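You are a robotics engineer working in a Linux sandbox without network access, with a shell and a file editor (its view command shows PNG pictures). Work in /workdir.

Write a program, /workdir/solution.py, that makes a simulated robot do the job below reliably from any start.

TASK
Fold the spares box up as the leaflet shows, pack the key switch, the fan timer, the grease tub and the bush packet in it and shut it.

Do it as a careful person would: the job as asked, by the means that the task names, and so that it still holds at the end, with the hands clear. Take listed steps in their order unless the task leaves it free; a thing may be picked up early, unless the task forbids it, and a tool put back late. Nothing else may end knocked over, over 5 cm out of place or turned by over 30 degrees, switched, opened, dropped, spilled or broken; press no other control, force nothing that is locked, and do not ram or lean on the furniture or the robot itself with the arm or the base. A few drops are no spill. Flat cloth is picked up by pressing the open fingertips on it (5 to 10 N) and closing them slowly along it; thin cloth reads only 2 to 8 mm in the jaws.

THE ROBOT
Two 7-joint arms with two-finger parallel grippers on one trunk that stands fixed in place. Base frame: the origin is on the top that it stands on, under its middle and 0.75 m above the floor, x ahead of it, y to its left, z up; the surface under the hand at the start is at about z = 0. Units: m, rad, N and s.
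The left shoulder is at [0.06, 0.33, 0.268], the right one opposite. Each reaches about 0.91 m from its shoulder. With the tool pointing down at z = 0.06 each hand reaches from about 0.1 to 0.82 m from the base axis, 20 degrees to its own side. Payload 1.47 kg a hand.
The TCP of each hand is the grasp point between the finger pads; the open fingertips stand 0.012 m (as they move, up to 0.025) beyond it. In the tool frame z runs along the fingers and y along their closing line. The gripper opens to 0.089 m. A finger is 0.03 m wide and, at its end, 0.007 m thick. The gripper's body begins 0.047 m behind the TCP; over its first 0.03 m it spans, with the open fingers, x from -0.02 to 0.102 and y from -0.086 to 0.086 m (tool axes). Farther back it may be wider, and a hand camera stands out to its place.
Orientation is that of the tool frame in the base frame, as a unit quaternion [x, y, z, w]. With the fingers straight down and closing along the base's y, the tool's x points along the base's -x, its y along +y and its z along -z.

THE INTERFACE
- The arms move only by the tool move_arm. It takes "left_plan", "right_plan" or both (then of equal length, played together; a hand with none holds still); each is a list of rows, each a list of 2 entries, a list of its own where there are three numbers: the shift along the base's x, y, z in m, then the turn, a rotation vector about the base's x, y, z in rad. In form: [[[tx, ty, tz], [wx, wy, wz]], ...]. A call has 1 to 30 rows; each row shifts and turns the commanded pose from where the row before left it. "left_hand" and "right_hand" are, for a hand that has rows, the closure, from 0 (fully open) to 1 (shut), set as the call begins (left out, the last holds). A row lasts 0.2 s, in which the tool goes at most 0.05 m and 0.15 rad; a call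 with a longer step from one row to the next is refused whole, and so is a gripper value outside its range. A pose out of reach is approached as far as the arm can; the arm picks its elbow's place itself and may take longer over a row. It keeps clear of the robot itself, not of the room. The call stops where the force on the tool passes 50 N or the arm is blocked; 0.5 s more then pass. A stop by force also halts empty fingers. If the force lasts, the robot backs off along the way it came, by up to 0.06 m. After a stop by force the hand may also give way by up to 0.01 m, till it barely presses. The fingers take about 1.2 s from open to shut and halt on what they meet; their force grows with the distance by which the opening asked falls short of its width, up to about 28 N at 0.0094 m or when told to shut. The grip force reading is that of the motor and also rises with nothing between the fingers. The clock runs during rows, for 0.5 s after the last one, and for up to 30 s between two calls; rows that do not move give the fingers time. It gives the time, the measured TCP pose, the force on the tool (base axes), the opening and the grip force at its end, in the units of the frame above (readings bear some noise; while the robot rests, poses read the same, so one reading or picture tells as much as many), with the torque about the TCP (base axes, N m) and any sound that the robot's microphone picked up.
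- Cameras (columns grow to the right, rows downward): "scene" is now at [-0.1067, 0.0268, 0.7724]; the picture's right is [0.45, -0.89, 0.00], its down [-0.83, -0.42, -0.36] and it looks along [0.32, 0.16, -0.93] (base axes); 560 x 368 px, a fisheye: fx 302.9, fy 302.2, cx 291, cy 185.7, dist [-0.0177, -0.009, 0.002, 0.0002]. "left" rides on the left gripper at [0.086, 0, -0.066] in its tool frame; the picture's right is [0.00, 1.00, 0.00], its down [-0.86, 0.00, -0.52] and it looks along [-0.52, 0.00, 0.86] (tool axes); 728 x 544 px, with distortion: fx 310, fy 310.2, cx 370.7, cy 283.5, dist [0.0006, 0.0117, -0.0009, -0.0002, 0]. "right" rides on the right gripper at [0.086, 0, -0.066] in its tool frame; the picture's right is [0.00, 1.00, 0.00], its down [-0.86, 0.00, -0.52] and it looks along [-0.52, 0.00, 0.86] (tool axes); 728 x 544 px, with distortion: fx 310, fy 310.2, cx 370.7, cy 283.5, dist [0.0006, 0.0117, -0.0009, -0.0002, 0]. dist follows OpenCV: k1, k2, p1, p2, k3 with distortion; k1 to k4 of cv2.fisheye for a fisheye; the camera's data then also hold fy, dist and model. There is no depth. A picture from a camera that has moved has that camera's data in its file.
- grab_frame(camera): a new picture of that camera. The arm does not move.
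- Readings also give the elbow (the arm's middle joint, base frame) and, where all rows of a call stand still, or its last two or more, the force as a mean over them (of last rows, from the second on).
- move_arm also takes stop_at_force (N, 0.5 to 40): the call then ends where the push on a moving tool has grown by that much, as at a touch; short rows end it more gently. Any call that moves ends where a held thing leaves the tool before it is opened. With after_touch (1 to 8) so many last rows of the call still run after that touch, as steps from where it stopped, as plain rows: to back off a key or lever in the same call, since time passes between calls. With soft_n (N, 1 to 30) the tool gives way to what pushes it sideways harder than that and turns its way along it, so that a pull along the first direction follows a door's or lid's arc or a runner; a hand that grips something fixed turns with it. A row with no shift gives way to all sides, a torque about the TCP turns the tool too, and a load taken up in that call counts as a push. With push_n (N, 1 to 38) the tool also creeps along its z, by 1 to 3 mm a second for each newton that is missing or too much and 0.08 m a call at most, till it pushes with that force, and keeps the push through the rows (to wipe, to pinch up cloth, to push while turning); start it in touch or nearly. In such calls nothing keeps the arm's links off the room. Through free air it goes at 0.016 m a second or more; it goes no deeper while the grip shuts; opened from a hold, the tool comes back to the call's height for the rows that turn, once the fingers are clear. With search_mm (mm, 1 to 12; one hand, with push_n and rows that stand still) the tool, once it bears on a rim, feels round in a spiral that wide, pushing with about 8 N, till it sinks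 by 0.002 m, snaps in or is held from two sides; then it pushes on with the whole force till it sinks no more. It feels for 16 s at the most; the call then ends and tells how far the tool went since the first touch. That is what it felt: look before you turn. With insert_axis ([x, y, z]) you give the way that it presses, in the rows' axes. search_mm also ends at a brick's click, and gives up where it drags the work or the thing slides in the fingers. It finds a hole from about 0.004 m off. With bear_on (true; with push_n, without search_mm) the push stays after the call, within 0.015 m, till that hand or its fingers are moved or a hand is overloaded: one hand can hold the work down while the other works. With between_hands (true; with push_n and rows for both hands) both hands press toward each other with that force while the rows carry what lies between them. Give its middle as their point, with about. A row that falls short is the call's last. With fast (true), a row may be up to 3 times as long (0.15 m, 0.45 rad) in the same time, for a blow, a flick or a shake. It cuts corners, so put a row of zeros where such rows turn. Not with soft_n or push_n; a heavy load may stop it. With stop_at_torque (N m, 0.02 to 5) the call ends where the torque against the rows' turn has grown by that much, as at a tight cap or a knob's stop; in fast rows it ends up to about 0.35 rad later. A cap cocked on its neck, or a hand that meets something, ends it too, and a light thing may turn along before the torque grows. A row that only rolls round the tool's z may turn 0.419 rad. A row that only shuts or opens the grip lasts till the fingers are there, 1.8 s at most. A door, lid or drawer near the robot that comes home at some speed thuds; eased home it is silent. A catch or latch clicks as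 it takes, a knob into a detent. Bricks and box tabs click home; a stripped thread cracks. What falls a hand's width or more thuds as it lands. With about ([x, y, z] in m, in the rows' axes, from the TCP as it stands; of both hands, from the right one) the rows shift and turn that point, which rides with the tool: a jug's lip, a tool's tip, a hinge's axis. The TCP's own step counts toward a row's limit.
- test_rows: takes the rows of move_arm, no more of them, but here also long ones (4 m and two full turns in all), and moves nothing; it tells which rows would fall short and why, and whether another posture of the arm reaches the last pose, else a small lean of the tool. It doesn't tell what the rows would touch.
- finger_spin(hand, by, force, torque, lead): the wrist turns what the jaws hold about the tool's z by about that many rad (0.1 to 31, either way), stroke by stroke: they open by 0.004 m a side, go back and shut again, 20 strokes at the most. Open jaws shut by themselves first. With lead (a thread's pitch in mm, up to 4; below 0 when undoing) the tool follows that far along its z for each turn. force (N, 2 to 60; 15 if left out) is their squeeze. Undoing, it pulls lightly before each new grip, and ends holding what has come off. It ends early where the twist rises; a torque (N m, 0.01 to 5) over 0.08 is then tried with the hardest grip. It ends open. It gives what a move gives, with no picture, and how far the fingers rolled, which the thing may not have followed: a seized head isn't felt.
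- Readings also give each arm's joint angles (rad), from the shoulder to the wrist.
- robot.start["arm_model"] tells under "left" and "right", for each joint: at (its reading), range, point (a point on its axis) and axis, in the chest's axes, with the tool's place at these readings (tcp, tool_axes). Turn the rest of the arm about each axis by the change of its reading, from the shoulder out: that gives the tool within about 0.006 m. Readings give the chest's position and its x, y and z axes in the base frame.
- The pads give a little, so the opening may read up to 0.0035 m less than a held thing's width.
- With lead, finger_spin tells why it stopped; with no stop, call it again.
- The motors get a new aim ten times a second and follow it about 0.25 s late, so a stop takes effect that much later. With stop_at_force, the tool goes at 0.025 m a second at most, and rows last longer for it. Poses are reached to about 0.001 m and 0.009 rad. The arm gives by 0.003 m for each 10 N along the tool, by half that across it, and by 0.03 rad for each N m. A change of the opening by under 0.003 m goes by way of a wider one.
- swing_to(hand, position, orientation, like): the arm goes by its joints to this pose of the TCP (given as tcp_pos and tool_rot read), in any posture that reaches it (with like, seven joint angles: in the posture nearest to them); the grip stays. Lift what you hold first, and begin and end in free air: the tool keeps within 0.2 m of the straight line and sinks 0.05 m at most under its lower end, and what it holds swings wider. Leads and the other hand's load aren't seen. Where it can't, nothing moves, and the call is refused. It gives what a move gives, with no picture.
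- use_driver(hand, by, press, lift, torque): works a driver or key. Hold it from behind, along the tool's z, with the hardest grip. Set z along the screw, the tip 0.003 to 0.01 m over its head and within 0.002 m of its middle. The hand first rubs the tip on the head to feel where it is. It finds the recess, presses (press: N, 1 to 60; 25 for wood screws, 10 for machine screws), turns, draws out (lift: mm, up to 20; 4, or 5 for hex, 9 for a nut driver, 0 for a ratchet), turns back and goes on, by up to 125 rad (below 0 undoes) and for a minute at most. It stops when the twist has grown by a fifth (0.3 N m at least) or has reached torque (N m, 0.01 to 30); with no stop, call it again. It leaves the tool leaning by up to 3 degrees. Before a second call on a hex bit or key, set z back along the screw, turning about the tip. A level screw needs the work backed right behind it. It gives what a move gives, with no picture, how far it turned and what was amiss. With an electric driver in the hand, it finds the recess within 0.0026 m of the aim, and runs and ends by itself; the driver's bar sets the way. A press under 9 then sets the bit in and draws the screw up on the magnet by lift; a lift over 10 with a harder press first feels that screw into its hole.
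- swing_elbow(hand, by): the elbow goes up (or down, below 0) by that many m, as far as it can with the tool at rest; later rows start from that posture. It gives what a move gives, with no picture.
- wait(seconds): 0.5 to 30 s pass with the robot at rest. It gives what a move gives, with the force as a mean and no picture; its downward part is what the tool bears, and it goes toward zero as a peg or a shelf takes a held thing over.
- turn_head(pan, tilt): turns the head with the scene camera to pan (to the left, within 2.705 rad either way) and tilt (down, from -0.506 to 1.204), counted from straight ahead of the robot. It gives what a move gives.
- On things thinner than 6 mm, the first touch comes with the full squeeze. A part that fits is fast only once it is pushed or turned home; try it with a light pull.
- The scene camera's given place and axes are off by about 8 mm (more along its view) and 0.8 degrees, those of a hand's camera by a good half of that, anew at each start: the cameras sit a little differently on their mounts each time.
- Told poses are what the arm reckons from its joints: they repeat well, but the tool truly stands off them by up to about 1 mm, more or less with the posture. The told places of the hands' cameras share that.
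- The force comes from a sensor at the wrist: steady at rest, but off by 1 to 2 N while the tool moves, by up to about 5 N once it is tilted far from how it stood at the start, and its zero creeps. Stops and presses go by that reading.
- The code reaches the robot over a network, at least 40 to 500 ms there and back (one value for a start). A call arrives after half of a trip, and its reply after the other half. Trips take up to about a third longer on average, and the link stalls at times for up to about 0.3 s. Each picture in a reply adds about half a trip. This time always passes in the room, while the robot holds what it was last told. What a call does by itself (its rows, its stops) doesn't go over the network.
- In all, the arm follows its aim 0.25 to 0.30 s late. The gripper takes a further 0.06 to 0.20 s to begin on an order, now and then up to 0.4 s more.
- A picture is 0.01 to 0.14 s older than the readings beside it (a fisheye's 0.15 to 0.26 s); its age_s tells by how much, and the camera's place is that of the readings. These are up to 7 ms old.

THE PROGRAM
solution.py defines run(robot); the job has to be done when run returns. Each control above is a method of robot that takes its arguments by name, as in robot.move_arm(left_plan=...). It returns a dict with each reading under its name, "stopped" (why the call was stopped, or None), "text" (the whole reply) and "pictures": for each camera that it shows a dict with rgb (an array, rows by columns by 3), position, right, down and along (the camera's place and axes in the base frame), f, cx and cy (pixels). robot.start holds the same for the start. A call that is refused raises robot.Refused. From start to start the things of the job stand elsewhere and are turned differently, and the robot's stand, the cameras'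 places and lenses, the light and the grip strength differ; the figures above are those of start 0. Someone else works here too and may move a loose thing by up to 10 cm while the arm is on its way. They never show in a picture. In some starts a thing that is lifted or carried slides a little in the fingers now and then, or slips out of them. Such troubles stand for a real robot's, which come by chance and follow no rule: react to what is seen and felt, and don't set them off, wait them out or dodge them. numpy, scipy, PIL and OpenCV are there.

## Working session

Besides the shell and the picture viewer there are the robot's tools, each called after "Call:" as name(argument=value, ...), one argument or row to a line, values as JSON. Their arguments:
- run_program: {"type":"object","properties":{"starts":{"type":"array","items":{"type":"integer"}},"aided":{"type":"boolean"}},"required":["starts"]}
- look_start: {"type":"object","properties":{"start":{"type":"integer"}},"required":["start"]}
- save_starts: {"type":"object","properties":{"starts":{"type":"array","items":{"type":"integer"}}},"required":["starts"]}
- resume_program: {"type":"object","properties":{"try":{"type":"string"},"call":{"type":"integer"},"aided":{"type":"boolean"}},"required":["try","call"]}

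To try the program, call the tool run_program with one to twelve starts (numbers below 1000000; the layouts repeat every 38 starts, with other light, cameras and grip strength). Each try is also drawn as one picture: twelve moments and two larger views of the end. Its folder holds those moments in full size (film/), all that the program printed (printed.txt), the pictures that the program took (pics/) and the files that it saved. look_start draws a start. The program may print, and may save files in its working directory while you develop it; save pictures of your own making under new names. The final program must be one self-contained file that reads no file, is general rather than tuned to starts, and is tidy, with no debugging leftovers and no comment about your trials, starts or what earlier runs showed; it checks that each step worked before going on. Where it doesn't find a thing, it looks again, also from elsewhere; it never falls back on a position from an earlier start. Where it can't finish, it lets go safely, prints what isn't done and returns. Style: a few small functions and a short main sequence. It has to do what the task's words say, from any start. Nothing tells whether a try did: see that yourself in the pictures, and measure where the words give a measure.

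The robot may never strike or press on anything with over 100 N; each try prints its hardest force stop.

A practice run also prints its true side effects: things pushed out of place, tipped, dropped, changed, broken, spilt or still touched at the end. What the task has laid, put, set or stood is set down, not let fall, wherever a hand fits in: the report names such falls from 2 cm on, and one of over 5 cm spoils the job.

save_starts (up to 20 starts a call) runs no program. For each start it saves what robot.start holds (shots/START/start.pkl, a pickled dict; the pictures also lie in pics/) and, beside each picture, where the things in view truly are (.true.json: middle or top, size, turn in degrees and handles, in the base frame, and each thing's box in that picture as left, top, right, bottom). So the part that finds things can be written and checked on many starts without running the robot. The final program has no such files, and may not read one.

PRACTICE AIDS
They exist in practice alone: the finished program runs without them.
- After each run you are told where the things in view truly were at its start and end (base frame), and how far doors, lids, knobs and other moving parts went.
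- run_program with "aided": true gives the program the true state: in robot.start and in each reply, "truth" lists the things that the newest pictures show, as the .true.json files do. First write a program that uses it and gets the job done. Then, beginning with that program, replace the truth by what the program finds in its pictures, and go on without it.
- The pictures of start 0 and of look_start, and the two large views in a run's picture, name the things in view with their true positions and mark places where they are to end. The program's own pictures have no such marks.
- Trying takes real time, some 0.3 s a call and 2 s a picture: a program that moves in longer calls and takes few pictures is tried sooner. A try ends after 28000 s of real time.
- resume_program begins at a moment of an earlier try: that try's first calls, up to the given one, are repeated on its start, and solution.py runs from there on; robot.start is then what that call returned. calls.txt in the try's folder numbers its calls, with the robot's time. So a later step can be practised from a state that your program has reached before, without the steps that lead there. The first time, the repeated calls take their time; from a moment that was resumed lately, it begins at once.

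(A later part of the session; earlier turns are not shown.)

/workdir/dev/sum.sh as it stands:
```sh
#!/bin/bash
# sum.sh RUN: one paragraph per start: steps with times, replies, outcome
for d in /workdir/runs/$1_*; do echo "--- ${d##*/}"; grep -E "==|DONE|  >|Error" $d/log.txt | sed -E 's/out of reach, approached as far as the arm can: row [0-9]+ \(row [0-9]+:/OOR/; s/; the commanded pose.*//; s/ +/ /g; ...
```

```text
truly, at the start (base frame, m): spares box middle [0.167, -0.067, 0.002], turned -118.0 degrees; key switch middle [0.247, 0.303, 0.022], turned -47.0 degrees; spares box inside top [0.169, -0.067, 0.003], turned -118.0 degrees; fan timer middle [0.303, 0.376, 0.024], turned -47.0 degrees; grease tub middle [0.371, 0.31, 0.022], turned -47.0 degrees; bush packet middle [0.318, 0.236, 0.019], turned 43.0 degrees; box leaflet middle [0.582, 0.031, 0.133], turned -92.0 degrees; spares box left lid wing middle [0.378, -0.068, 0.002], turned to 0.0 degrees (shut 90.0, open 0.0); spares tray middle [0.308, 0.312, 0.007], turned -47.0 degrees; spares box left back ear middle [0.301, -0.015, 0.002], turned to 0.0 degrees (shut 90.0, open 0.0); spares box left side middle [0.219, 0.03, 0.002], turned to 0.0 degrees (shut 90.0, open 0.0); fan head tray middle [0.56, 0.08, 0.645], turned -90.0 degrees; spares box lid middle [0.329, -0.153, 0.002], turned to 0.0 degrees (shut 90.0, open 0.0); fan vane middle [0.442, 0.08, 0.655], turned 0.0 degrees; spares box lid flap middle [0.403, -0.194, 0.002], turned to 0.0 degrees (shut 90.0, open 0.0); fan vane middle [0.442, 0.01, 0.655], turned 0.0 degrees
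truly, at the end (base frame, m): spares box inside top [0.356, 0.059, 0.003], turned 179.0 degrees; spares box wall top middle [0.357, 0.129, 0.047], turned to 85.0 degrees (shut 90.0, open 0.0); spares box lid middle [0.356, 0.054, 0.046], turned to 93.1 degrees (shut 90.0, open 0.0); spares box lid flap middle [0.357, 0.121, 0.028], turned to 86.5 degrees (shut 90.0, open 0.0); spares box inner wall middle [0.357, 0.126, 0.025], turned to 94.1 degrees (shut 90.0, open 0.0); spares box front wall middle [0.358, 0.133, 0.024], turned to 89.4 degrees (shut 90.0, open 0.0); spares box back wall middle [0.355, -0.012, 0.024], turned to 87.2 degrees (shut 90.0, open 0.0); spares box right lid wing middle [0.274, 0.058, 0.029], turned to 90.4 degrees (shut 90.0, open 0.0); spares box left lid wing middle [0.439, 0.055, 0.029], turned to 87.6 degrees (shut 90.0, open 0.0); spares box left side middle [0.443, 0.059, 0.024], turned to 89.7 degrees (shut 90.0, open 0.0); spares box right side middle [0.269, 0.063, 0.024], turned to 89.5 degrees (shut 90.0, open 0.0); box leaflet middle [0.582, 0.031, 0.133], turned -92.0 degrees; spares tray middle [0.308, 0.312, 0.007], turned -47.0 degrees; rim cap middle [0.442, -0.13, 0.645], turned -90.0 degrees; rim cap middle [0.442, -0.175, 0.645], turned -90.0 degrees; fan vane middle [0.442, 0.15, 0.655], turned 0.0 degrees
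truly, parts that move: spares box left lid wing turns from 90 (shut) to 0 (open) degrees: 0 at the start, 0 to 150.1 on the way, 87.6 at the end; spares box left back ear turns from 90 (shut) to 0 (open) degrees: 0 at the start, -28.5 to 165.1 on the way, 89.5 at the end; spares box left side turns from 90 (shut) to 0 (open) degrees: 0 at the start, 0 to 146.9 on the way, 89.7 at the end; spares box lid turns from 90 (shut) to 0 (open) degrees: 0 at the start, -0.1 to 93.1 on the way, 93.1 at the end; spares box lid flap turns from 90 (shut) to 0 (open) degrees: 0 at the start, 0 to 133.8 on the way, 86.5 at the end; spares box left front ear turns from 90 (shut) to 0 (open) degrees: -0 at the start, -28.6 to 170.9 on the way, 89.6 at the end; spares box back wall turns from 90 (shut) to 0 (open) degrees: -0 at the start, -0.2 to 90.7 on the way, 87.2 at the end; spares box front wall turns from 90 (shut) to 0 (open) degrees: -0 at the start, -0 to 91.6 on the way, 89.4 at the end

start 22: the program ran to its end; ended at 992 s after 561 calls; force stops 0; side effects: none; picture: runs/048_start22/film.png
truly, at the start (base frame, m): spares box middle [0.228, -0.14, 0.002], turned 114.0 degrees; key switch middle [0.256, 0.132, 0.022], turned 94.0 degrees; spares box inside top [0.227, -0.14, 0.003], turned 114.0 degrees; fan timer middle [0.168, 0.111, 0.024], turned 94.0 degrees; grease tub middle [0.156, 0.206, 0.022], turned 94.0 degrees; bush packet middle [0.245, 0.229, 0.019], turned -176.0 degrees; box leaflet middle [0.54, -0.076, 0.133], turned -88.0 degrees; spares box inner wall middle [0.361, -0.08, 0.002], turned to 0.0 degrees (shut 90.0, open 0.0); spares box wall top middle [0.338, -0.09, 0.002], turned to -0.0 degrees (shut 90.0,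 open 0.0); spares box left front ear middle [0.361, -0.199, 0.002], turned to -0.0 degrees (shut 90.0, open 0.0); spares box front wall middle [0.314, -0.101, 0.002], turned to -0.0 degrees (shut 90.0, open 0.0); fan head tray middle [0.51, -0.07, 0.645], turned -90.0 degrees; spares box right front ear middle [0.271, 0.0, 0.002], turned to -0.0 degrees (shut 90.0, open 0.0); spares tray middle [0.204, 0.164, 0.007], turned 94.0 degrees; spares box left side middle [0.273, -0.239, 0.002], turned to 0.0 degrees (shut 90.0, open 0.0); fan vane middle [0.392, -0.07, 0.655], turned 0.0 degrees
truly, at the end (base frame, m): spares box middle [0.334, -0.024, 0.002], turned 179.0 degrees; spares box inside top [0.334, -0.026, 0.003], turned 179.0 degrees; spares box wall top middle [0.335, 0.044, 0.047], turned to 85.5 degrees (shut 90.0, open 0.0); spares box lid middle [0.334, -0.031, 0.046], turned to 92.7 degrees (shut 90.0, open 0.0); spares box lid flap middle [0.335, 0.036, 0.028], turned to 87.0 degrees (shut 90.0, open 0.0); spares box inner wall middle [0.335, 0.04, 0.025], turned to 93.6 degrees (shut 90.0, open 0.0); spares box front wall middle [0.335, 0.048, 0.024], turned to 89.4 degrees (shut 90.0, open 0.0); spares box back wall middle [0.333, -0.097, 0.024], turned to 87.6 degrees (shut 90.0, open 0.0); spares box right lid wing middle [0.251, -0.027, 0.029], turned to 87.6 degrees (shut 90.0, open 0.0); spares box left lid wing middle [0.416, -0.029, 0.029], turned to 87.6 degrees (shut 90.0, open 0.0); spares box right side middle [0.247, -0.023, 0.024], turned to 89.4 degrees (shut 90.0, open 0.0); spares box left side middle [0.42, -0.025, 0.024], turned to 89.6 degrees (shut 90.0, open 0.0); box leaflet middle [0.54, -0.076, 0.133], turned -88.0 degrees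; spares tray middle [0.204, 0.164, 0.007], turned 94.0 degrees; fan vane middle [0.392, 0.0, 0.655], turned 0.0 degrees; fan vane middle [0.392, -0.21, 0.655], turned 0.0 degrees
truly, parts that move: spares box inner wall turns from 90 (shut) to 0 (open) degrees: 0 at the start, 0 to 108.6 on the way, 93.6 at the end; spares box wall top turns from 90 (shut) to 0 (open) degrees: -0 at the start, -0.1 to 97.7 on the way, 85.5 at the end; spares box left front ear turns from 90 (shut) to 0 (open) degrees: -0 at the start, -28.1 to 171.2 on the way, 89.6 at the end; spares box front wall turns from 90 (shut) to 0 (open) degrees: -0 at the start, -0.1 to 92.1 on the way, 89.4 at the end; spares box right front ear turns from 90 (shut) to 0 (open) degrees: -0 at the start, -25.7 to 149.2 on the way, 89.6 at the end; spares box left side turns from 90 (shut) to 0 (open) degrees: 0 at the start, -0.1 to 146.8 on the way, 89.6 at the end; spares box right side turns from 90 (shut) to 0 (open) degrees: 0 at the start, 0 to 145.3 on the way, 89.4 at the end; spares box back wall turns from 90 (shut) to 0 (open) degrees: -0 at the start, -0.2 to 90.7 on the way, 87.6 at the end

start 27: the program ran to its end; ended at 1094 s after 547 calls; force stops 0; side effects: none; picture: runs/048_start27/film.png
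truly, at the start (base frame, m): spares box middle [0.049, -0.157, 0.002], turned -85.0 degrees; key switch middle [0.22, 0.107, 0.022], turned 8.0 degrees; spares box inside top [0.051, -0.157, 0.003], turned -85.0 degrees; fan timer middle [0.193, 0.194, 0.024], turned 8.0 degrees; grease tub middle [0.287, 0.212, 0.022], turned 8.0 degrees; bush packet middle [0.315, 0.125, 0.019], turned 98.0 degrees; box leaflet middle [0.544, -0.146, 0.133], turned -85.0 degrees; spares box lid flap middle [0.316, -0.135, 0.002], turned to 0.0 degrees (shut 90.0, open 0.0); spares box lid middle [0.232, -0.142, 0.002], turned to -0.0 degrees (shut 90.0, open 0.0); spares box right lid wing middle [0.243, -0.24, 0.002], turned to 0.0 degrees (shut 90.0, open 0.0); spares tray middle [0.248, 0.161, 0.007], turned 8.0 degrees; spares box left lid wing middle [0.227, -0.043, 0.002], turned to 0.0 degrees (shut 90.0, open 0.0); rim cap middle [0.392, 0.23, 0.645], turned -90.0 degrees; rim cap middle [0.392, 0.185, 0.645], turned -90.0 degrees; fan head tray middle [0.51, -0.07, 0.645], turned -90.0 degrees; rim cap middle [0.392, 0.14, 0.645], turned -90.0 degrees
truly, at the end (base frame, m): spares box inside top [0.323, -0.047, 0.003], turned 180.0 degrees; spares box wall top middle [0.324, 0.023, 0.047], turned to 85.0 degrees (shut 90.0, open 0.0); spares box lid middle [0.323, -0.053, 0.047], turned to 92.3 degrees (shut 90.0, open 0.0); spares box lid flap middle [0.324, 0.015, 0.029], turned to 87.2 degrees (shut 90.0, open 0.0); spares box inner wall middle [0.324, 0.019, 0.025], turned to 94.1 degrees (shut 90.0, open 0.0); spares box front wall middle [0.324, 0.026, 0.024], turned to 89.4 degrees (shut 90.0, open 0.0); spares box back wall middle [0.323, -0.118, 0.024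], turned to 87.3 degrees (shut 90.0, open 0.0); spares box right lid wing middle [0.241, -0.049, 0.03], turned to 87.8 degrees (shut 90.0, open 0.0); spares box left lid wing middle [0.406, -0.05, 0.03], turned to 87.6 degrees (shut 90.0, open 0.0); spares box right side middle [0.237, -0.045, 0.024], turned to 89.6 degrees (shut 90.0, open 0.0); spares box left side middle [0.41, -0.046, 0.024], turned to 89.8 degrees (shut 90.0, open 0.0); box leaflet middle [0.544, -0.146, 0.133], turned -85.0 degrees; spares tray middle [0.248, 0.161, 0.007], turned 8.0 degrees; rim cap middle [0.392, -0.28, 0.645], turned -90.0 degrees; fan vane middle [0.392, -0.21, 0.655], turned 0.0 degrees; fan vane middle [0.392, 0.0, 0.655], turned 0.0 degrees
truly, parts that move: spares box lid flap turns from 90 (shut) to 0 (open) degrees: 0 at the start, 0 to 135.4 on the way, 87.2 at the end; spares box lid turns from 90 (shut) to 0 (open) degrees: -0 at the start, -0.3 to 92.7 on the way, 92.3 at the end; spares box right lid wing turns from 90 (shut) to 0 (open) degrees: 0 at the start, 0 to 150.3 on the way, 87.8 at the end; spares box left lid wing turns from 90 (shut) to 0 (open) degrees: 0 at the start, 0 to 149.1 on the way, 87.6 at the end; spares box back wall turns from 90 (shut) to 0 (open) degrees: -0 at the start, -0.4 to 90.8 on the way, 87.3 at the end; spares box left back ear turns from 90 (shut) to 0 (open) degrees: 0 at the start, -27.9 to 169.6 on the way, 90.6 at the end; spares box right back ear turns from 90 (shut) to 0 (open) degrees: 0 at the start, -27.9 to 159.4 on the way, 90.5 at the end; spares box left side turns from 90 (shut) to 0 (open) degrees: 0 at the start, -0.1 to 146.7 on the way, 89.8 at the end

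start 29: the program ran to its end; ended at 1072 s after 573 calls; force stops 0; side effects: none; picture: runs/048_start29/film.png
truly, at the start (base frame, m): spares box middle [0.129, -0.16, 0.002], turned -88.0 degrees; key switch middle [0.305, 0.176, 0.022], turned 165.0 degrees; spares box inside top [0.131, -0.16, 0.003], turned -88.0 degrees; fan timer middle [0.297, 0.085, 0.024], turned 165.0 degrees; grease tub middle [0.204, 0.104, 0.022], turned 165.0 degrees; bush packet middle [0.21, 0.195, 0.019], turned -105.0 degrees; spares box left lid wing middle [0.312, -0.055, 0.002], turned to 0.0 degrees (shut 90.0, open 0.0); spares box lid middle [0.312, -0.154, 0.002], turned to 0.0 degrees (shut 90.0, open 0.0); spares tray middle [0.259, 0.136, 0.007], turned 165.0 degrees; box leaflet middle [0.535, -0.149, 0.133], turned -102.0 degrees; spares box left back ear middle [0.219, -0.048, 0.002], turned to 0.0 degrees (shut 90.0, open 0.0); rim cap middle [0.392, 0.185, 0.645], turned -90.0 degrees; rim cap middle [0.392, 0.14, 0.645], turned -90.0 degrees; spares box lid flap middle [0.396, -0.152, 0.002], turned to 0.0 degrees (shut 90.0, open 0.0); spares box back wall middle [0.223, -0.157, 0.002], turned to -0.0 degrees (shut 90.0, open 0.0); rim cap middle [0.392, 0.23, 0.645], turned -90.0 degrees
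truly, at the end (base frame, m): spares box inside top [0.304, -0.09, 0.003], turned 179.0 degrees; spares box wall top middle [0.305, -0.02, 0.047], turned to 85.2 degrees (shut 90.0, open 0.0); spares box lid middle [0.304, -0.095, 0.044], turned to 94.0 degrees (shut 90.0, open 0.0); spares box inner wall middle [0.305, -0.024, 0.025], turned to 93.9 degrees (shut 90.0, open 0.0); spares box front wall middle [0.305, -0.016, 0.024], turned to 89.4 degrees (shut 90.0, open 0.0); spares box lid flap middle [0.305, -0.028, 0.023], turned to 85.8 degrees (shut 90.0, open 0.0); spares box back wall middle [0.303, -0.161, 0.024], turned to 88.3 degrees (shut 90.0, open 0.0); spares box right lid wing middle [0.221, -0.091, 0.027], turned to 87.8 degrees (shut 90.0, open 0.0); spares box left lid wing middle [0.387, -0.094, 0.027], turned to 87.6 degrees (shut 90.0, open 0.0); spares box right side middle [0.217, -0.087, 0.024], turned to 89.6 degrees (shut 90.0, open 0.0); spares box left side middle [0.39, -0.09, 0.024], turned to 89.8 degrees (shut 90.0, open 0.0); spares tray middle [0.259, 0.136, 0.007], turned 165.0 degrees; box leaflet middle [0.546, -0.151, 0.133], turned -99.0 degrees; rim cap middle [0.392, -0.28, 0.645], turned -90.0 degrees; rim cap middle [0.392, -0.325, 0.645], turned -90.0 degrees; fan vane middle [0.392, 0.0, 0.655], turned 0.0 degrees
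truly, parts that move: spares box left lid wing turns from 90 (shut) to 0 (open) degrees: 0 at the start, 0 to 149.9 on the way, 87.6 at the end; spares box lid turns from 90 (shut) to 0 (open) degrees: 0 at the start, -0.3 to 94 on the way, 94 at the end; spares box left back ear turns from 90 (shut) to 0 (open) degrees: 0 at the start, -27.9 to 172 on the way, 96.3 at the end; spares box lid flap turns from 90 (shut) to 0 (open) degrees: 0 at the start, 0 to 136.2 on the way, 85.8 at the end; spares box back wall turns from 90 (shut) to 0 (open) degrees: -0 at the start, -0.7 to 90.8 on the way, 88.3 at the end; spares box right lid wing turns from 90 (shut) to 0 (open) degrees: 0 at the start, 0 to 149.5 on the way, 87.8 at the end; spares box left side turns from 90 (shut) to 0 (open) degrees: 0 at the start, 0 to 146.7 on the way, 89.8 at the end; spares box right back ear turns from 90 (shut) to 0 (open) degrees: 0 at the start, -27.5 to 159.4 on the way, 90.9 at the end

start 12: the program ran to its end; ended at 1018 s after 561 calls; force stops 0; side effects: none; picture: runs/048_start12/film.png
truly, at the start (base frame, m): spares box middle [0.139, -0.176, 0.002], turned -164.0 degrees; key switch middle [0.32, 0.216, 0.022], turned 151.0 degrees; spares box inside top [0.139, -0.178, 0.003], turned -164.0 degrees; fan timer middle [0.289, 0.13, 0.024], turned 151.0 degrees; grease tub middle [0.204, 0.172, 0.022], turned 151.0 degrees; bush packet middle [0.233, 0.259, 0.019], turned -119.0 degrees; box leaflet middle [0.604, -0.103, 0.133], turned -91.0 degrees; spares tray middle [0.265, 0.19, 0.007], turned 151.0 degrees; spares box left side middle [0.244, -0.146, 0.002], turned to 0.0 degrees (shut 90.0, open 0.0); spares box left back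 ear middle [0.269, -0.236, 0.002], turned to 0.0 degrees (shut 90.0, open 0.0); spares box left front ear middle [0.217, -0.053, 0.002], turned to -0.0 degrees (shut 90.0, open 0.0); rim cap middle [0.442, 0.235, 0.645], turned -90.0 degrees; rim cap middle [0.442, 0.19, 0.645], turned -90.0 degrees; rim cap middle [0.442, 0.28, 0.645], turned -90.0 degrees; fan vane middle [0.442, -0.09, 0.655], turned 0.0 degrees; fan vane middle [0.442, -0.16, 0.655], turned 0.0 degrees
truly, at the end (base frame, m): spares box inside top [0.356, -0.04, 0.003], turned 180.0 degrees; spares box wall top middle [0.356, 0.031, 0.047], turned to 85.1 degrees (shut 90.0, open 0.0); spares box lid middle [0.356, -0.044, 0.044], turned to 94.3 degrees (shut 90.0, open 0.0); spares box inner wall middle [0.356, 0.027, 0.025], turned to 94.0 degrees (shut 90.0, open 0.0); spares box front wall middle [0.356, 0.034, 0.024], turned to 89.4 degrees (shut 90.0, open 0.0); spares box lid flap middle [0.356, 0.023, 0.023], turned to 85.5 degrees (shut 90.0, open 0.0); spares box back wall middle [0.356, -0.11, 0.024], turned to 88.2 degrees (shut 90.0, open 0.0); spares box right lid wing middle [0.273, -0.042, 0.027], turned to 87.6 degrees (shut 90.0, open 0.0); spares box left lid wing middle [0.439, -0.043, 0.027], turned to 87.6 degrees (shut 90.0, open 0.0); spares box right side middle [0.269, -0.037, 0.024], turned to 89.6 degrees (shut 90.0, open 0.0); spares box left side middle [0.442, -0.038, 0.024], turned to 89.8 degrees (shut 90.0, open 0.0); box leaflet middle [0.604, -0.103, 0.133], turned -91.0 degrees; spares tray middle [0.265, 0.19, 0.007], turned 151.0 degrees; rim cap middle [0.442, -0.23, 0.645], turned -90.0 degrees; rim cap middle [0.442, -0.275, 0.645], turned -90.0 degrees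; fan vane middle [0.442, 0.05, 0.655], turned 0.0 degrees
truly, parts that move: spares box left side turns from 90 (shut) to 0 (open) degrees: 0 at the start, 0 to 146.3 on the way, 89.8 at the end; spares box left back ear turns from 90 (shut) to 0 (open) degrees: 0 at the start, -27.8 to 167.2 on the way, 93.8 at the end; spares box left front ear turns from 90 (shut) to 0 (open) degrees: -0 at the start, -27.9 to 169.7 on the way, 89.6 at the end; spares box front wall turns from 90 (shut) to 0 (open) degrees: -0 at the start, -0 to 91.6 on the way, 89.4 at the end; spares box wall top turns from 90 (shut) to 0 (open) degrees: -0 at the start, -0.1 to 97.9 on the way, 85.1 at the end; spares box back wall turns from 90 (shut) to 0 (open) degrees: -0 at the start, -0.2 to 90.8 on the way, 88.2 at the end; spares box left lid wing turns from 90 (shut) to 0 (open) degrees: 0 at the start, -0.1 to 148.6 on the way, 87.6 at the end; spares box inner wall turns from 90 (shut) to 0 (open) degrees: 0 at the start, 0 to 108.4 on the way, 94 at the end

start 14: the program ran to its end; ended at 1154 s after 599 calls; force stops 0; side effects: none; picture: runs/048_start14/film.png
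truly, at the start (base frame, m): spares box middle [0.144, 0.127, 0.002], turned -104.0 degrees; key switch middle [0.372, 0.55, 0.022], turned 178.0 degrees; spares box inside top [0.146, 0.127, 0.003], turned -104.0 degrees; fan timer middle [0.384, 0.46, 0.024], turned 178.0 degrees; grease tub middle [0.289, 0.458, 0.022], turned 178.0 degrees; bush packet middle [0.275, 0.548, 0.019], turned -92.0 degrees; box leaflet middle [0.591, 0.142, 0.133], turned -97.0 degrees; spares box lid flap middle [0.403, 0.061, 0.002], turned to 0.0 degrees (shut 90.0, open 0.0); spares box lid middle [0.322, 0.082, 0.002], turned to 0.0 degrees (shut 90.0, open 0.0); spares box left lid wing middle [0.349, 0.177, 0.002], turned to 0.0 degrees (shut 90.0, open 0.0); spares box right lid wing middle [0.3, -0.015, 0.002], turned to 0.0 degrees (shut 90.0, open 0.0); spares tray middle [0.336, 0.501, 0.007], turned 178.0 degrees; spares box back wall middle [0.235, 0.104, 0.002], turned to -0.0 degrees (shut 90.0, open 0.0); spares box left back ear middle [0.262, 0.21, 0.002], turned to 0.0 degrees (shut 90.0, open 0.0); spares box right back ear middle [0.208, -0.001, 0.002], turned to 0.0 degrees (shut 90.0, open 0.0); rim cap middle [0.442, 0.49, 0.645], turned -90.0 degrees
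truly, at the end (base frame, m): spares box inside top [0.355, 0.204, 0.003], turned 179.0 degrees; spares box wall top middle [0.356, 0.274, 0.047], turned to 86.4 degrees (shut 90.0, open 0.0); spares box lid middle [0.355, 0.2, 0.045], turned to 92.1 degrees (shut 90.0, open 0.0); spares box lid flap middle [0.356, 0.267, 0.025], turned to 87.9 degrees (shut 90.0, open 0.0); spares box inner wall middle [0.356, 0.27, 0.025], turned to 92.7 degrees (shut 90.0, open 0.0); spares box front wall middle [0.357, 0.277, 0.024], turned to 89.4 degrees (shut 90.0, open 0.0); spares box back wall middle [0.354, 0.134, 0.024], turned to 89.2 degrees (shut 90.0, open 0.0); spares box right lid wing middle [0.272, 0.204, 0.028], turned to 87.5 degrees (shut 90.0, open 0.0); spares box left lid wing middle [0.438, 0.201, 0.028], turned to 87.6 degrees (shut 90.0, open 0.0); spares box right side middle [0.268, 0.207, 0.024], turned to 89.3 degrees (shut 90.0, open 0.0); spares box left side middle [0.442, 0.204, 0.024], turned to 89.4 degrees (shut 90.0, open 0.0); box leaflet middle [0.591, 0.142, 0.133], turned -97.0 degrees; spares tray middle [0.336, 0.501, 0.007], turned 178.0 degrees; blue work shorts middle [0.39, -0.255, 0.029], its own corners (two of the hem, then the upper outer ends) [[0.356, -0.301, 0.002], [0.452, -0.29, 0.001], [0.458, -0.295, 0.035], [0.391, -0.342, 0.001]], the middle of its top edge [0.479, -0.243, 0.055], 24% lying open; rim cap middle [0.442, 0.07, 0.645], turned -90.0 degrees; rim cap middle [0.442, 0.025, 0.645], turned -90.0 degrees
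truly, parts that move: spares box lid flap turns from 90 (shut) to 0 (open) degrees: 0 at the start, 0 to 134.9 on the way, 87.9 at the end; spares box lid turns from 90 (shut) to 0 (open) degrees: 0 at the start, -0.2 to 92.1 on the way, 92.1 at the end; spares box left lid wing turns from 90 (shut) to 0 (open) degrees: 0 at the start, 0 to 148.4 on the way, 87.6 at the end; spares box right lid wing turns from 90 (shut) to 0 (open) degrees: 0 at the start, -0.1 to 146.6 on the way, 87.5 at the end; spares box back wall turns from 90 (shut) to 0 (open) degrees: -0 at the start, -0.7 to 90.7 on the way, 89.2 at the end; spares box left back ear turns from 90 (shut) to 0 (open) degrees: 0 at the start, -26.6 to 164.2 on the way, 93.6 at the end; spares box right back ear turns from 90 (shut) to 0 (open) degrees: 0 at the start, -25.5 to 151.9 on the way, 89.5 at the end; spares box right side turns from 90 (shut) to 0 (open) degrees: 0 at the start, 0 to 145.2 on the way, 89.3 at the end
```

```bash
cd /workdir; bash dev/sum.sh 048 "push|pressed|touch|held thing" 1300 | sed -E 's/ t=[0-9]+//g; s/\[[0-9]+\] ([a-z])/\1/g'; for s in 2 3 4 6 8 9 11 22 27 29 12 14; do echo "--- $s: $(sed -n '/== front wall/,/far wing\|NOT DONE/p' runs/048_start$s/log.txt | grep -E "==|pried|lifted|rolled|loosened|pinch" | awk '{ if ($2=="lifted") {a=$3} else if ($2=="pried"||$2=="loosened") {printf "%s(%s,%s,%s) ", ($2=="pried"?a:"L"), substr($3,4), substr($5,4), substr($4,4)} else if ($2=="rolled") {printf "ROLLED "} else if ($2=="pinch") {printf "p%s ", $3} else {printf "| "} }')"; done
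```

```text
--- 048_start11
[40] > stop (left hand): F passed its limit at 50 N (the readings are from after the stop)|far side|near side|near back ear|far back ear|far front ear|near front ear|front wall|[293] > heard: click, click|far wing|tuck|near wing|near wing|back wall|back wall|key switch|key switch|fan timer|grease tub|bush packet|lid|[622] DONE|
--- 048_start12
far side|near side|near back ear|far back ear|far front ear|near front ear|front wall|[282] > heard: click, click|far wing|tuck|near wing|back wall|back wall|key switch|fan timer|grease tub|bush packet|lid|[561] DONE|
--- 048_start14
far side|near side|near side|near back ear|far back ear|far front ear|near front ear|front wall|[308] > heard: click, click|far wing|tuck|near wing|back wall|back wall|key switch|fan timer|grease tub|bush packet|lid|[599] DONE|
--- 048_start2
far side|near side|near back ear|far back ear|far front ear|near front ear|front wall|[235] > heard: click, click|far wing|tuck|near wing|back wall|back wall|key switch|fan timer|grease tub|bush packet|lid|[512] DONE|
--- 048_start22
far side|near side|near back ear|far back ear|far front ear|near front ear|front wall|[269] > heard: click, click|far wing|tuck|near wing|back wall|back wall|key switch|fan timer|grease tub|bush packet|lid|[561] DONE|
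--- 048_start27
far side|near side|near back ear|far back ear|far front ear|near front ear|front wall|[280] > heard: click, click|far wing|tuck|near wing|back wall|back wall|key switch|fan timer|grease tub|bush packet|lid|[547] DONE|
--- 048_start29
far side|near side|near back ear|far back ear|far front ear|near front ear|front wall|[292] > heard: click, click|far wing|tuck|near wing|back wall|back wall|key switch|fan timer|grease tub|bush packet|lid|[573] DONE|
--- 048_start3
far side|near side|near back ear|far back ear|far front ear|near front ear|front wall|[248] > heard: click, click|far wing|tuck|near wing|back wall|back wall|key switch|fan timer|grease tub|bush packet|lid|[530] DONE|
--- 048_start4
far side|near side|near back ear|far back ear|far front ear|near front ear|front wall|[261] > heard: click, click|far wing|tuck|near wing|near wing|back wall|back wall|key switch|fan timer|grease tub|bush packet|lid|[564] DONE|
--- 048_start6
far side|near side|near back ear|far back ear|far front ear|near front ear|front wall|[269] > heard: click, click|far wing|tuck|near wing|near wing|back wall|back wall|key switch|fan timer|fan timer|[506] > left hand OOR the arm is stretched; short by 0.015 m and 0.0 rad)|[507] > left hand OOR the arm is stretched; short by 0.019 m and 0.0 rad)|[508] > left hand OOR the arm is stretched; short by 0.037 m and 0.0 rad)|grease tub|bush packet|fan timer|lid|[620] DONE|
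--- 048_start8
far side|near side|near back ear|far back ear|far front ear|near front ear|front wall|[250] > heard: click, click|far wing|tuck|near wing|back wall|back wall|key switch|fan timer|grease tub|bush packet|lid|[547] DONE|
--- 048_start9
far side|near side|near back ear|far back ear|far front ear|near front ear|front wall|[259] > heard: click, click|far wing|tuck|near wing|back wall|back wall|key switch|fan timer|grease tub|bush packet|lid|[540] DONE|
--- 2: | L(1.1,1.4,1.4) 63(20.7,5.2,0.4) ROLLED p9.7 | 
--- 3: | L(0.9,1.3,1.4) 63(15.7,11.5,0.2) ROLLED p9.3 | 
--- 4: | L(1.1,1.4,1.4) 63(19.1,8.4,0.3) ROLLED p14.4 p9.4 | 
--- 6: | p2.8 L(1.0,1.3,1.4) 63(18.9,8.5,0.3) ROLLED p9.2 | 
--- 8: | L(1.1,1.4,1.4) 63(20.0,7.5,0.4) ROLLED p9.2 | 
--- 9: | L(0.8,1.4,1.4) 63(21.1,4.9,0.4) ROLLED p9.1 | 
--- 11: | L(0.8,1.4,1.4) 63(24.1,0.3,0.5) ROLLED p9.2 | 
--- 22: | L(1.1,1.4,1.4) 63(18.2,8.0,0.3) ROLLED p9.2 | 
--- 27: | p2.9 L(1.1,1.3,1.3) 63(19.5,7.1,0.3) ROLLED p9.1 | 
--- 29: | L(1.1,1.4,1.4) 63(19.1,7.7,0.3) ROLLED p9.2 | 
--- 12: | p2.8 L(1.1,1.4,1.4) 63(19.7,7.6,0.4) ROLLED p9.2 | 
--- 14: | p2.9 L(1.1,1.4,1.4) 63(21.6,3.9,0.4) ROLLED p9.1 | 
```

```bash
cd /workdir && for s in 2 3 4 6 8 9 11 22 27 29 12 14; do echo "$s: $(sed -n '/== lid/,$p' runs/048_start$s/log.txt | grep -A1 -E "^\[[0-9]+\] (pressed \[.*\] [0-9.]+$|eased)|fit" | sed -E 's/^\[[0-9]+\] +//; s/snap \[[^]]*\]//; s/ +/ /g; s/fit (q=[0-9]+).*(BW=[0-9\/]+ L=[0-9\/]+).*/\1 \2/; s/FW=[0-9]+ //; s/ WT=[0-9]+//' | grep -v "^--\|scan\|DONE" | tr '\n' ';')"; done; sed -n '/== key switch/,/== lid/p' runs/048_start6/log.txt | grep -v "fit\|scan" | cut -c1-140
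```

```text
2: pressed [-1.8 -0.1 11.4] 51.6; BW=90 L=92 NW=88;eased [0.7 0.3 0.1] 58.1; BW=89 L=92 NW=88;q=90 BW=86/89 L=89/92;
3: pressed [-1.6 0. 9.5] 51.6; BW=90 L=91 NW=88;eased [-0.5 1.4 -0.9] 56.7; BW=87 L=92 NW=88 T=87;q=93 BW=83/87 L=96/92;
4: pressed [-1.1 -0.6 9.4] 51.6; BW=89 L=92 NW=90;eased [-0.4 -0.1 0.3] 56.6; BW=87 L=92 NW=90 T=88;q=93 BW=88/87 L=90/92;
6: pressed [-2.5 0.8 10.8] 50.3; BW=89 L=94 NW=88;eased [-0.7 0.2 1.3] 57.6; BW=88 L=93 NW=88;q=90 BW=87/88 L=89/93;
8: pressed [-0.7 -0.9 9.4] 52.1; BW=90 L=92 NW=88;eased [-0.1 -0.6 0.2] 56.3; BW=87 L=91 NW=88 T=88;q=90 BW=88/87 L=90/91;
9: pressed [-0.6 -1.1 10.3] 50.5; BW=91 L=92 NW=88;eased [0.7 0.4 0.3] 57.7; BW=90 L=93 NW=88;q=90 BW=83/90 L=96/93;
11: pressed [-0.6 -1.3 9.8] 51.2; BW=90 L=93 NW=90;eased [ 0.4 0.2 -1. ] 58.6; BW=87 L=93 NW=90;q=89 BW=89/87 L=91/93;
22: pressed [-2.3 0.1 10.7] 51.1; BW=89 L=93 NW=88;eased [0.2 0.4 0.3] 57.5; BW=88 L=93 NW=88;q=87 BW=88/88 L=89/93;
27: pressed [-2.8 -1.1 11.2] 49.9; BW=90 L=93 NW=88;eased [-0.2 0.1 -0.2] 57.2; BW=87 L=92 NW=88 T=87;q=91 BW=88/87 L=90/92;
29: pressed [-2.4 0.3 11.4] 50.7; BW=89 L=94 NW=88;eased [-0.4 0.1 0.2] 56.8; BW=88 L=94 NW=88;q=89 BW=87/88 L=89/94;
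12: pressed [-0.9 -0.7 10.2] 51.1; BW=89 L=94 NW=88;eased [ 0.8 -0.3 0.8] 57.7; BW=88 L=94 NW=88;q=87 BW=86/88 L=89/94;
14: pressed [ 0. -1.6 8.5] 51.5; BW=89 L=92 NW=88;eased [ 0.5 -0.6 -0.2] 57.7; BW=89 L=92 NW=88;q=93 BW=86/89 L=90/92;
[443] == key switch t=806
[446]   thing [248.  72.  70.] 65.7
[449]   thing [248.  72.  70.] 79.5
[451]   still 67.8
[454]   thing [248.  72.  70.] 79.0
[456]   still 70.6
[456]   truly key switch along/across [-1.9 -0.7] yaw 0.0 z [0.008, 0.036] tilt 0 age 0
[457] down [248.  72.  14.  70.   0.  -0.] 14.8 [-0.3  0.3 -0.2]
[458] grip 26.0 [-0.2  0.   0.1]
[461] carried 26.0 [-0.3  0.1 -0.3] [ 300.5 -111.9   71.4   88.7   -0.3    0. ]
[462] set 0.4 26.0 [-0.2  0.2  1. ]
[469]   truly key switch along/across [-1.4 -1. ] yaw 0.1 z [0.003, 0.031] tilt 0 age 0
[469] == fan timer t=850
[472]   thing [156.  84.  80.] 79.2
[475]   thing [156.  88.  80.] 79.5
[477]   still 50.6
[480]   thing [224.  64.  80.] 66.5
[483]   thing [224.  64.  80.] 80.2
[485]   still 61.8
[485]   truly fan timer along/across [-2.  -0.3] yaw -1.0 z [0.008, 0.04] tilt 0 age 0
[486] down [224.  64.  14.  80.   0.  -0.] 14.4 [-0.3  0.2  0. ]
[487] grip 44.0 [-0.4  0.  -0.1]
[489]   > stopped in row 1 (left hand): the held thing left the tool; the commanded pose is now the measured one
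[491] carried 0.0 [-0.6 -0.2 -0.3] [ 348.4 -138.6   71.9   88.9    0.4   -0.1]
[498]   truly fan timer along/across [192.8 137.7] yaw -8.0 z [0.008, 0.04] tilt 0 age 0
[498] == fan timer t=889
[502]   thing [ 548. -172.   80.] 63.8
[505]   thing [ 536. -320.   85.] 28.3
[506]   > left hand out of reach, approached as far as the arm can: row 2 (row 2: the arm is stretched; short by 0.015 m and 0.0 rad)
[507]   > left hand out of reach, approached as far as the arm can: row 1 (row 1: the arm is stretched; short by 0.019 m and 0.0 rad)
[508]   > left hand out of reach, approached as far as the arm can: row 1 (row 1: the arm is stretched; short by 0.037 m and 0.0 rad)
[512]   truly fan timer along/across [192.7 138.4] yaw -7.9 z [0.008, 0.04] tilt 0 age 0
[512] == grease tub t=910
[515]   thing [184. 176.  15.] 80.2
[518]   thing [184. 180.  15.] 81.3
[520]   still 95.2
[520]   truly grease tub along/across [ 0.  -2.8] yaw -5.0 z [0.008, 0.036] tilt 0 age 0
[521] down [184.  180.   14.   45.    2.7  -3.3] 15.0 [ 0.   0.  -0.1]
[522] grip 45.2 [-0.3  0.   0.1]
[525] carried 45.2 [-0.4 -0.1 -0.4] [350.2 -81.3  71.5  88.7   0.3  -0.5]
[526] set 2.2 45.2 [-0.2  0.   0.2]
[533]   truly grease tub along/across [-0.8 -1.2] yaw -3.9 z [0.003, 0.031] tilt 0 age 0
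[533] == bush packet t=944
[537]   thing [276. 164. 155.] 54.2
[540]   thing [276. 164. 160.] 75.8
[542]   still 97.9
[542]   truly bush packet along/across [ 0.3 -0.9] yaw 0.0 z [0.008, 0.03] tilt 0 age 0
[543] down [276. 164.  14. -20.   0.  -0.] 14.2 [-0.4  0.3  0.2]
[544] grip 36.0 [-1.   0.   0.4]
[547] carried 36.0 [ 0.1  0.3 -0.6] [ 406.  -110.9   72.    88.9   -0.2   -0.1]
[548] set 0.4 36.0 [ 0.2 -0.1  0. ]
[554]   truly bush packet along/across [0.4 0.1] yaw 0.1 z [0.003, 0.025] tilt 0 age 0
[554] == fan timer t=981
[557]   thing [420. -72.  85.] 50.8
[560]   thing [ 296. -108.   45.] 41.7
[563]   thing [284. -16.  20.] 34.7
[566]   thing [212.  56.  80.] 77.6
[569]   thing [212.  60.  80.] 77.1
[571]   still 71.8
[571]   truly fan timer along/across [ 2.5 -2.6] yaw 1.0 z [0.008, 0.04] tilt 0 age 0
[572] down [212.  60.  14. -10.   0.  -0.] 14.3 [-0.6  0.2 -0.2]
[573] grip 44.0 [-0.4  0.2  0. ]
[576] carried 44.0 [-0.2  0.4 -1. ] [ 350.4 -137.4   72.    88.8   -0.1    0.1]
[577] set 0.5 44.0 [-0.7  0.   0.5]
[583]   truly fan timer along/across [ 3.5 -0.3] yaw 0.0 z [0.003, 0.035] tilt 0 age 0
[583] == lid t=1024
```

View /workdir/runs/048_start8/film.png

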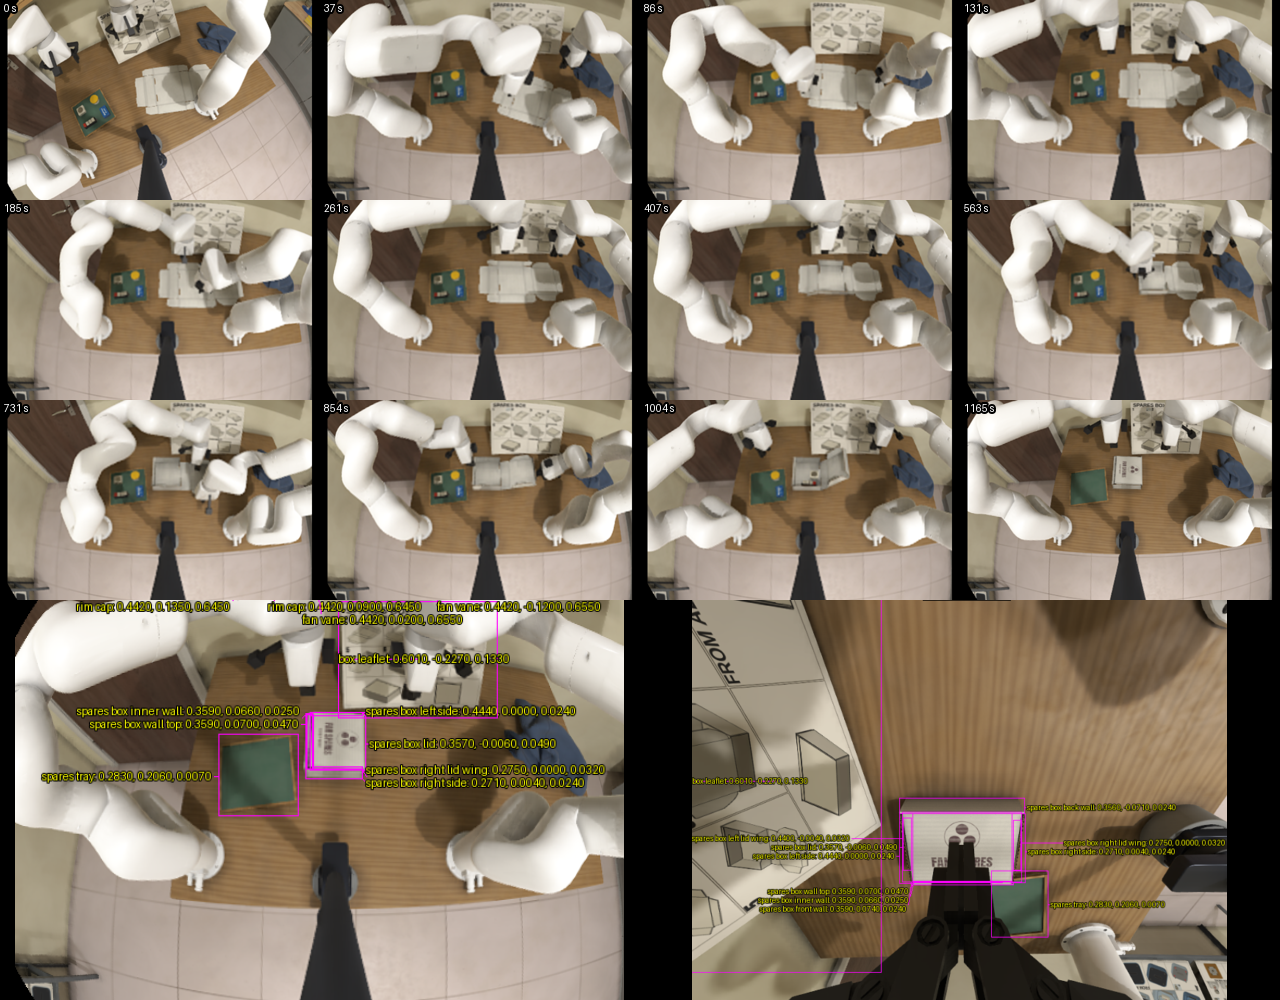

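```bash
cd /workdir && cat src/26_things.py; sed -n '/== key switch/,/== fan timer/p' runs/048_start11/log.txt | grep -v "fit\|scan" | cut -c1-120; sed -n '/== near side/,/== near back ear/p' runs/048_start14/log.txt | cut -c1-130 | head -14; for s in 4 6 11; do sed -n '/== near wing/,/== back wall/p' runs/048_start$s/log.txt | grep -E "held|fit|lifted|edge" | sed -E 's/^\[[0-9]+\] +//; s/fit.*NW=/NW=/; s/ +/ /g' | tr '\n' ';' | cut -c1-420; echo; done; grep -h "  thing\|  still" runs/04[578]_*/log.txt | awk '{print $2, $NF}' | sort -k1,1 -k2,2n | awk '{a[$1]=a[$1]" "int($2)} END {for (k in a) print k, substr(a[k],1,150)}'
```

```text
def oblong(length, width):
    return across([(length / 2, -width / 2), (length / 2, width / 2)])


def pale(view):
    return ramp(view.colour, 0.28, 0.16) * ramp(view.light / (cv2.blur(view.light, (75, 75)) + 1), 1.0, 1.2)


def keys(view):
    return cv2.dilate(np.maximum(pale(view), ramp(-view.tint[..., 1], 0.2, 0.4)), np.ones((3, 3)))


def yellow(view):
    return ramp(view.tint @ [-0.35, 1], 0.01, 0.07) * ramp(view.tint @ [1, -1], 0.03, 0.12)


def blue(view):
    matt = ramp(-view.tint[..., 0] - np.abs(view.tint[..., 1]), 0.1, 0.25)
    return np.maximum(matt, ndimage.binary_fill_holes(ndimage.binary_closing(matt > 0.5, iterations=6)))


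# What marks a thing's top, the top's outline and height, the turn after which it looks the same,
# the thing's width between the jaws and its place in the box.
Thing = namedtuple('Thing', 'marks outline height period width slot')
THINGS = {
    'key switch': Thing(keys, oblong(64, 16), 26, 180, 26, (-56, -12)),
    'fan timer': Thing(pale, oblong(40, 40), 18, 90, 44, (-5, -38)),
    'grease tub': Thing(yellow, 21 * unit(np.arange(0, 360, 15)).T, 27, 30, 46, (-5, 19)),
    'bush packet': Thing(blue, oblong(53, 33), 18, 180, 36, (51, -10)),
}


def search_thing(views, thing, around, radius):
    """The place of a thing's top within the radius, or None where the views don't show one."""
    evidence = from_above(views, thing.marks, TRAY_FLOOR + thing.height)
    allowed = distance(GROUND[..., :2], around[:2]) < radius
    found, merit = search_shape(evidence, [thing.outline], range(0, thing.period, 5), 2, allowed)
    log('  thing', found, 100 * merit)
    return found if merit > 0.3 else None


def still_there(view, thing, found):
    evidence = from_above([view], thing.marks, TRAY_FLOOR + thing.height)
    merit = search_shape(evidence, [thing.outline], found[2:], 0, distance(GROUND[..., :2], found[:2]) < 6)[1]
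    log('  still', 100 * merit)
    return merit > 0.68
[458] == key switch t=942
[462]   thing [248. 304. 125.] 52.2
[465]   thing [244. 304. 135.] 75.8
[467]   still 36.6
[470]   thing [244. 304. 135.] 75.7
[472]   still 47.2
[475]   thing [244. 304. 135.] 76.4
[477]   still 40.9
[477]   truly key switch along/across [2.8 1.4] yaw -2.0 z [0.008, 0.036] tilt 0 age 0
[478] down [244.  304.   14.  -45.    6.1  -0.9] 15.6 [0.5 0.2 0.2]
[479] grip 26.4 [0.7 0.1 0.7]
[481]   > stopped in row 1 (left hand): the held thing left the tool; the commanded pose is now the measured one
[487]   truly key switch along/across [252.6  53.2] yaw 46.6 z [0.008, 0.036] tilt 0 age 0
[487] == key switch t=990
[491]   thing [252. 308. 135.] 66.8
[494]   thing [252. 304. 135.] 64.7
[496]   still 33.0
[499]   thing [252. 304. 135.] 69.8
[501]   still 36.2
[504]   thing [252. 304. 135.] 68.2
[506]   still 32.0
[506]   truly key switch along/across [-1.4  1.4] yaw 0.0 z [0.008, 0.036] tilt 0 age 0
[507] down [252.  304.   14.  -45.    4.5  -0.6] 15.1 [0.7 0.3 0.4]
[508] grip 26.4 [0.8 0.2 0.7]
[511] carried 26.4 [0.6 0.6 0.3] [298.1  51.6  72.4  88.1  -0.3   3.9]
[512] set 1.4 26.0 [0.6 0.2 0. ]
[519]   truly key switch along/across [-2.3  0. ] yaw -0.3 z [0.003, 0.031] tilt 0 age 0
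[519] == fan timer t=1044
[133] == near side t=283
[133] carry [310. 170. -10.] 8.0
[136] pinch 2.9 [-0.7 -0.7  0.8]
[142]   fit q=99 [310.7 170.5 -10.2] err [-0.3  0.5 -0.2] FS=84/85 FFE=-10/-10 FBE=-10/-10
[148] pressed [-4.5 -5.7 26.2] [337.5 116.2   4.7 -79.9  13.8  -5.7]
[149] bear [-5.1 -8.9 35.4] [337.6 116.4   4.6 -79.9  13.8  -5.9]
[156] edge 0.2 [-3.  -0.2] [-9.8  2.1  3.4]
[157] lifted 12 [ 7.6 -3.1] -1.1
[158] lifted 27 [ 8.6 -5.5] -1.2
[159] lifted 63 [ 1.1 -0.8] -5.4
[160]   pried
[165] held 149.0 [-1.  -0.1  0.3]
[170] scan 359 [566 578 596 603 601 569 537 467 349 348 365 360 361]
[170]   fit q=81 [312.5 171.3 -10.6] err [-0.5  0.3 -0.6] FS=84/85 NS=25 FFE=-10/-10 NFE=-28 FBE=-10/-10 NBE=-28
edge 0.5 [-3.2 0. ] [-8.3 0.6 0.7];lifted 12 [ 8. -3.2] -1.0;lifted 27 [ 8.2 -5.9] -1.8;lifted 63 [ 0.7 -0.3] -6.4;held 152.6 [-3.2 -0.7 2.7];NW=83/84 T=78;held 154.8 [-1.2 -1. 3.4];NW=89/90 T=78;

edge -0.2 [-1.5 0.2] [-8.9 0.7 0.8];lifted 12 [ 6.3 -2.3] 0.1;lifted 27 [0.4 0.5] -5.1;held 150.5 [-0.4 0.4 1. ];NW=-0 T=79;edge -0.1 [-1. 0.1] [-10. -0.8 2. ];lifted 12 [ 9.3 -2.5] -0.8;lifted 27 [ 9.8 -5.8] -1.6;lifted 63 [ 22.4 -10.9] -2.0;held 153.9 [-0.7 0.1 4. ];NW=85/88 T=78;

edge 0.7 [-4.5 -0. ] [-10.5 0. 2.8];lifted 12 [ 7.7 -4.4] -2.7;lifted 27 [ 7.6 -7.7] -3.1;lifted 63 [ 16.3 -12.9] -4.1;held 153.4 [-1.8 0.8 2. ];NW=82/84 T=78;held 155.1 [-1.7 0.2 2. ];NW=90/90 T=78;

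thing  28 34 34 35 38 39 41 41 42 43 43 44 45 46 47 49 49 50 50 50 51 51 52 52 52 52 52 53 53 53 53 53 54 54 54 54 55 55 55 55 56 56 56 57 57 58 58 58 58 58
still  0 0 1 11 15 16 17 18 23 24 24 27 32 33 36 36 40 43 45 46 47 47 48 48 48 48 49 49 49 49 50 50 50 50 51 51 51 52 52 52 53 53 54 54 55 55 55 56 56 57 60
```

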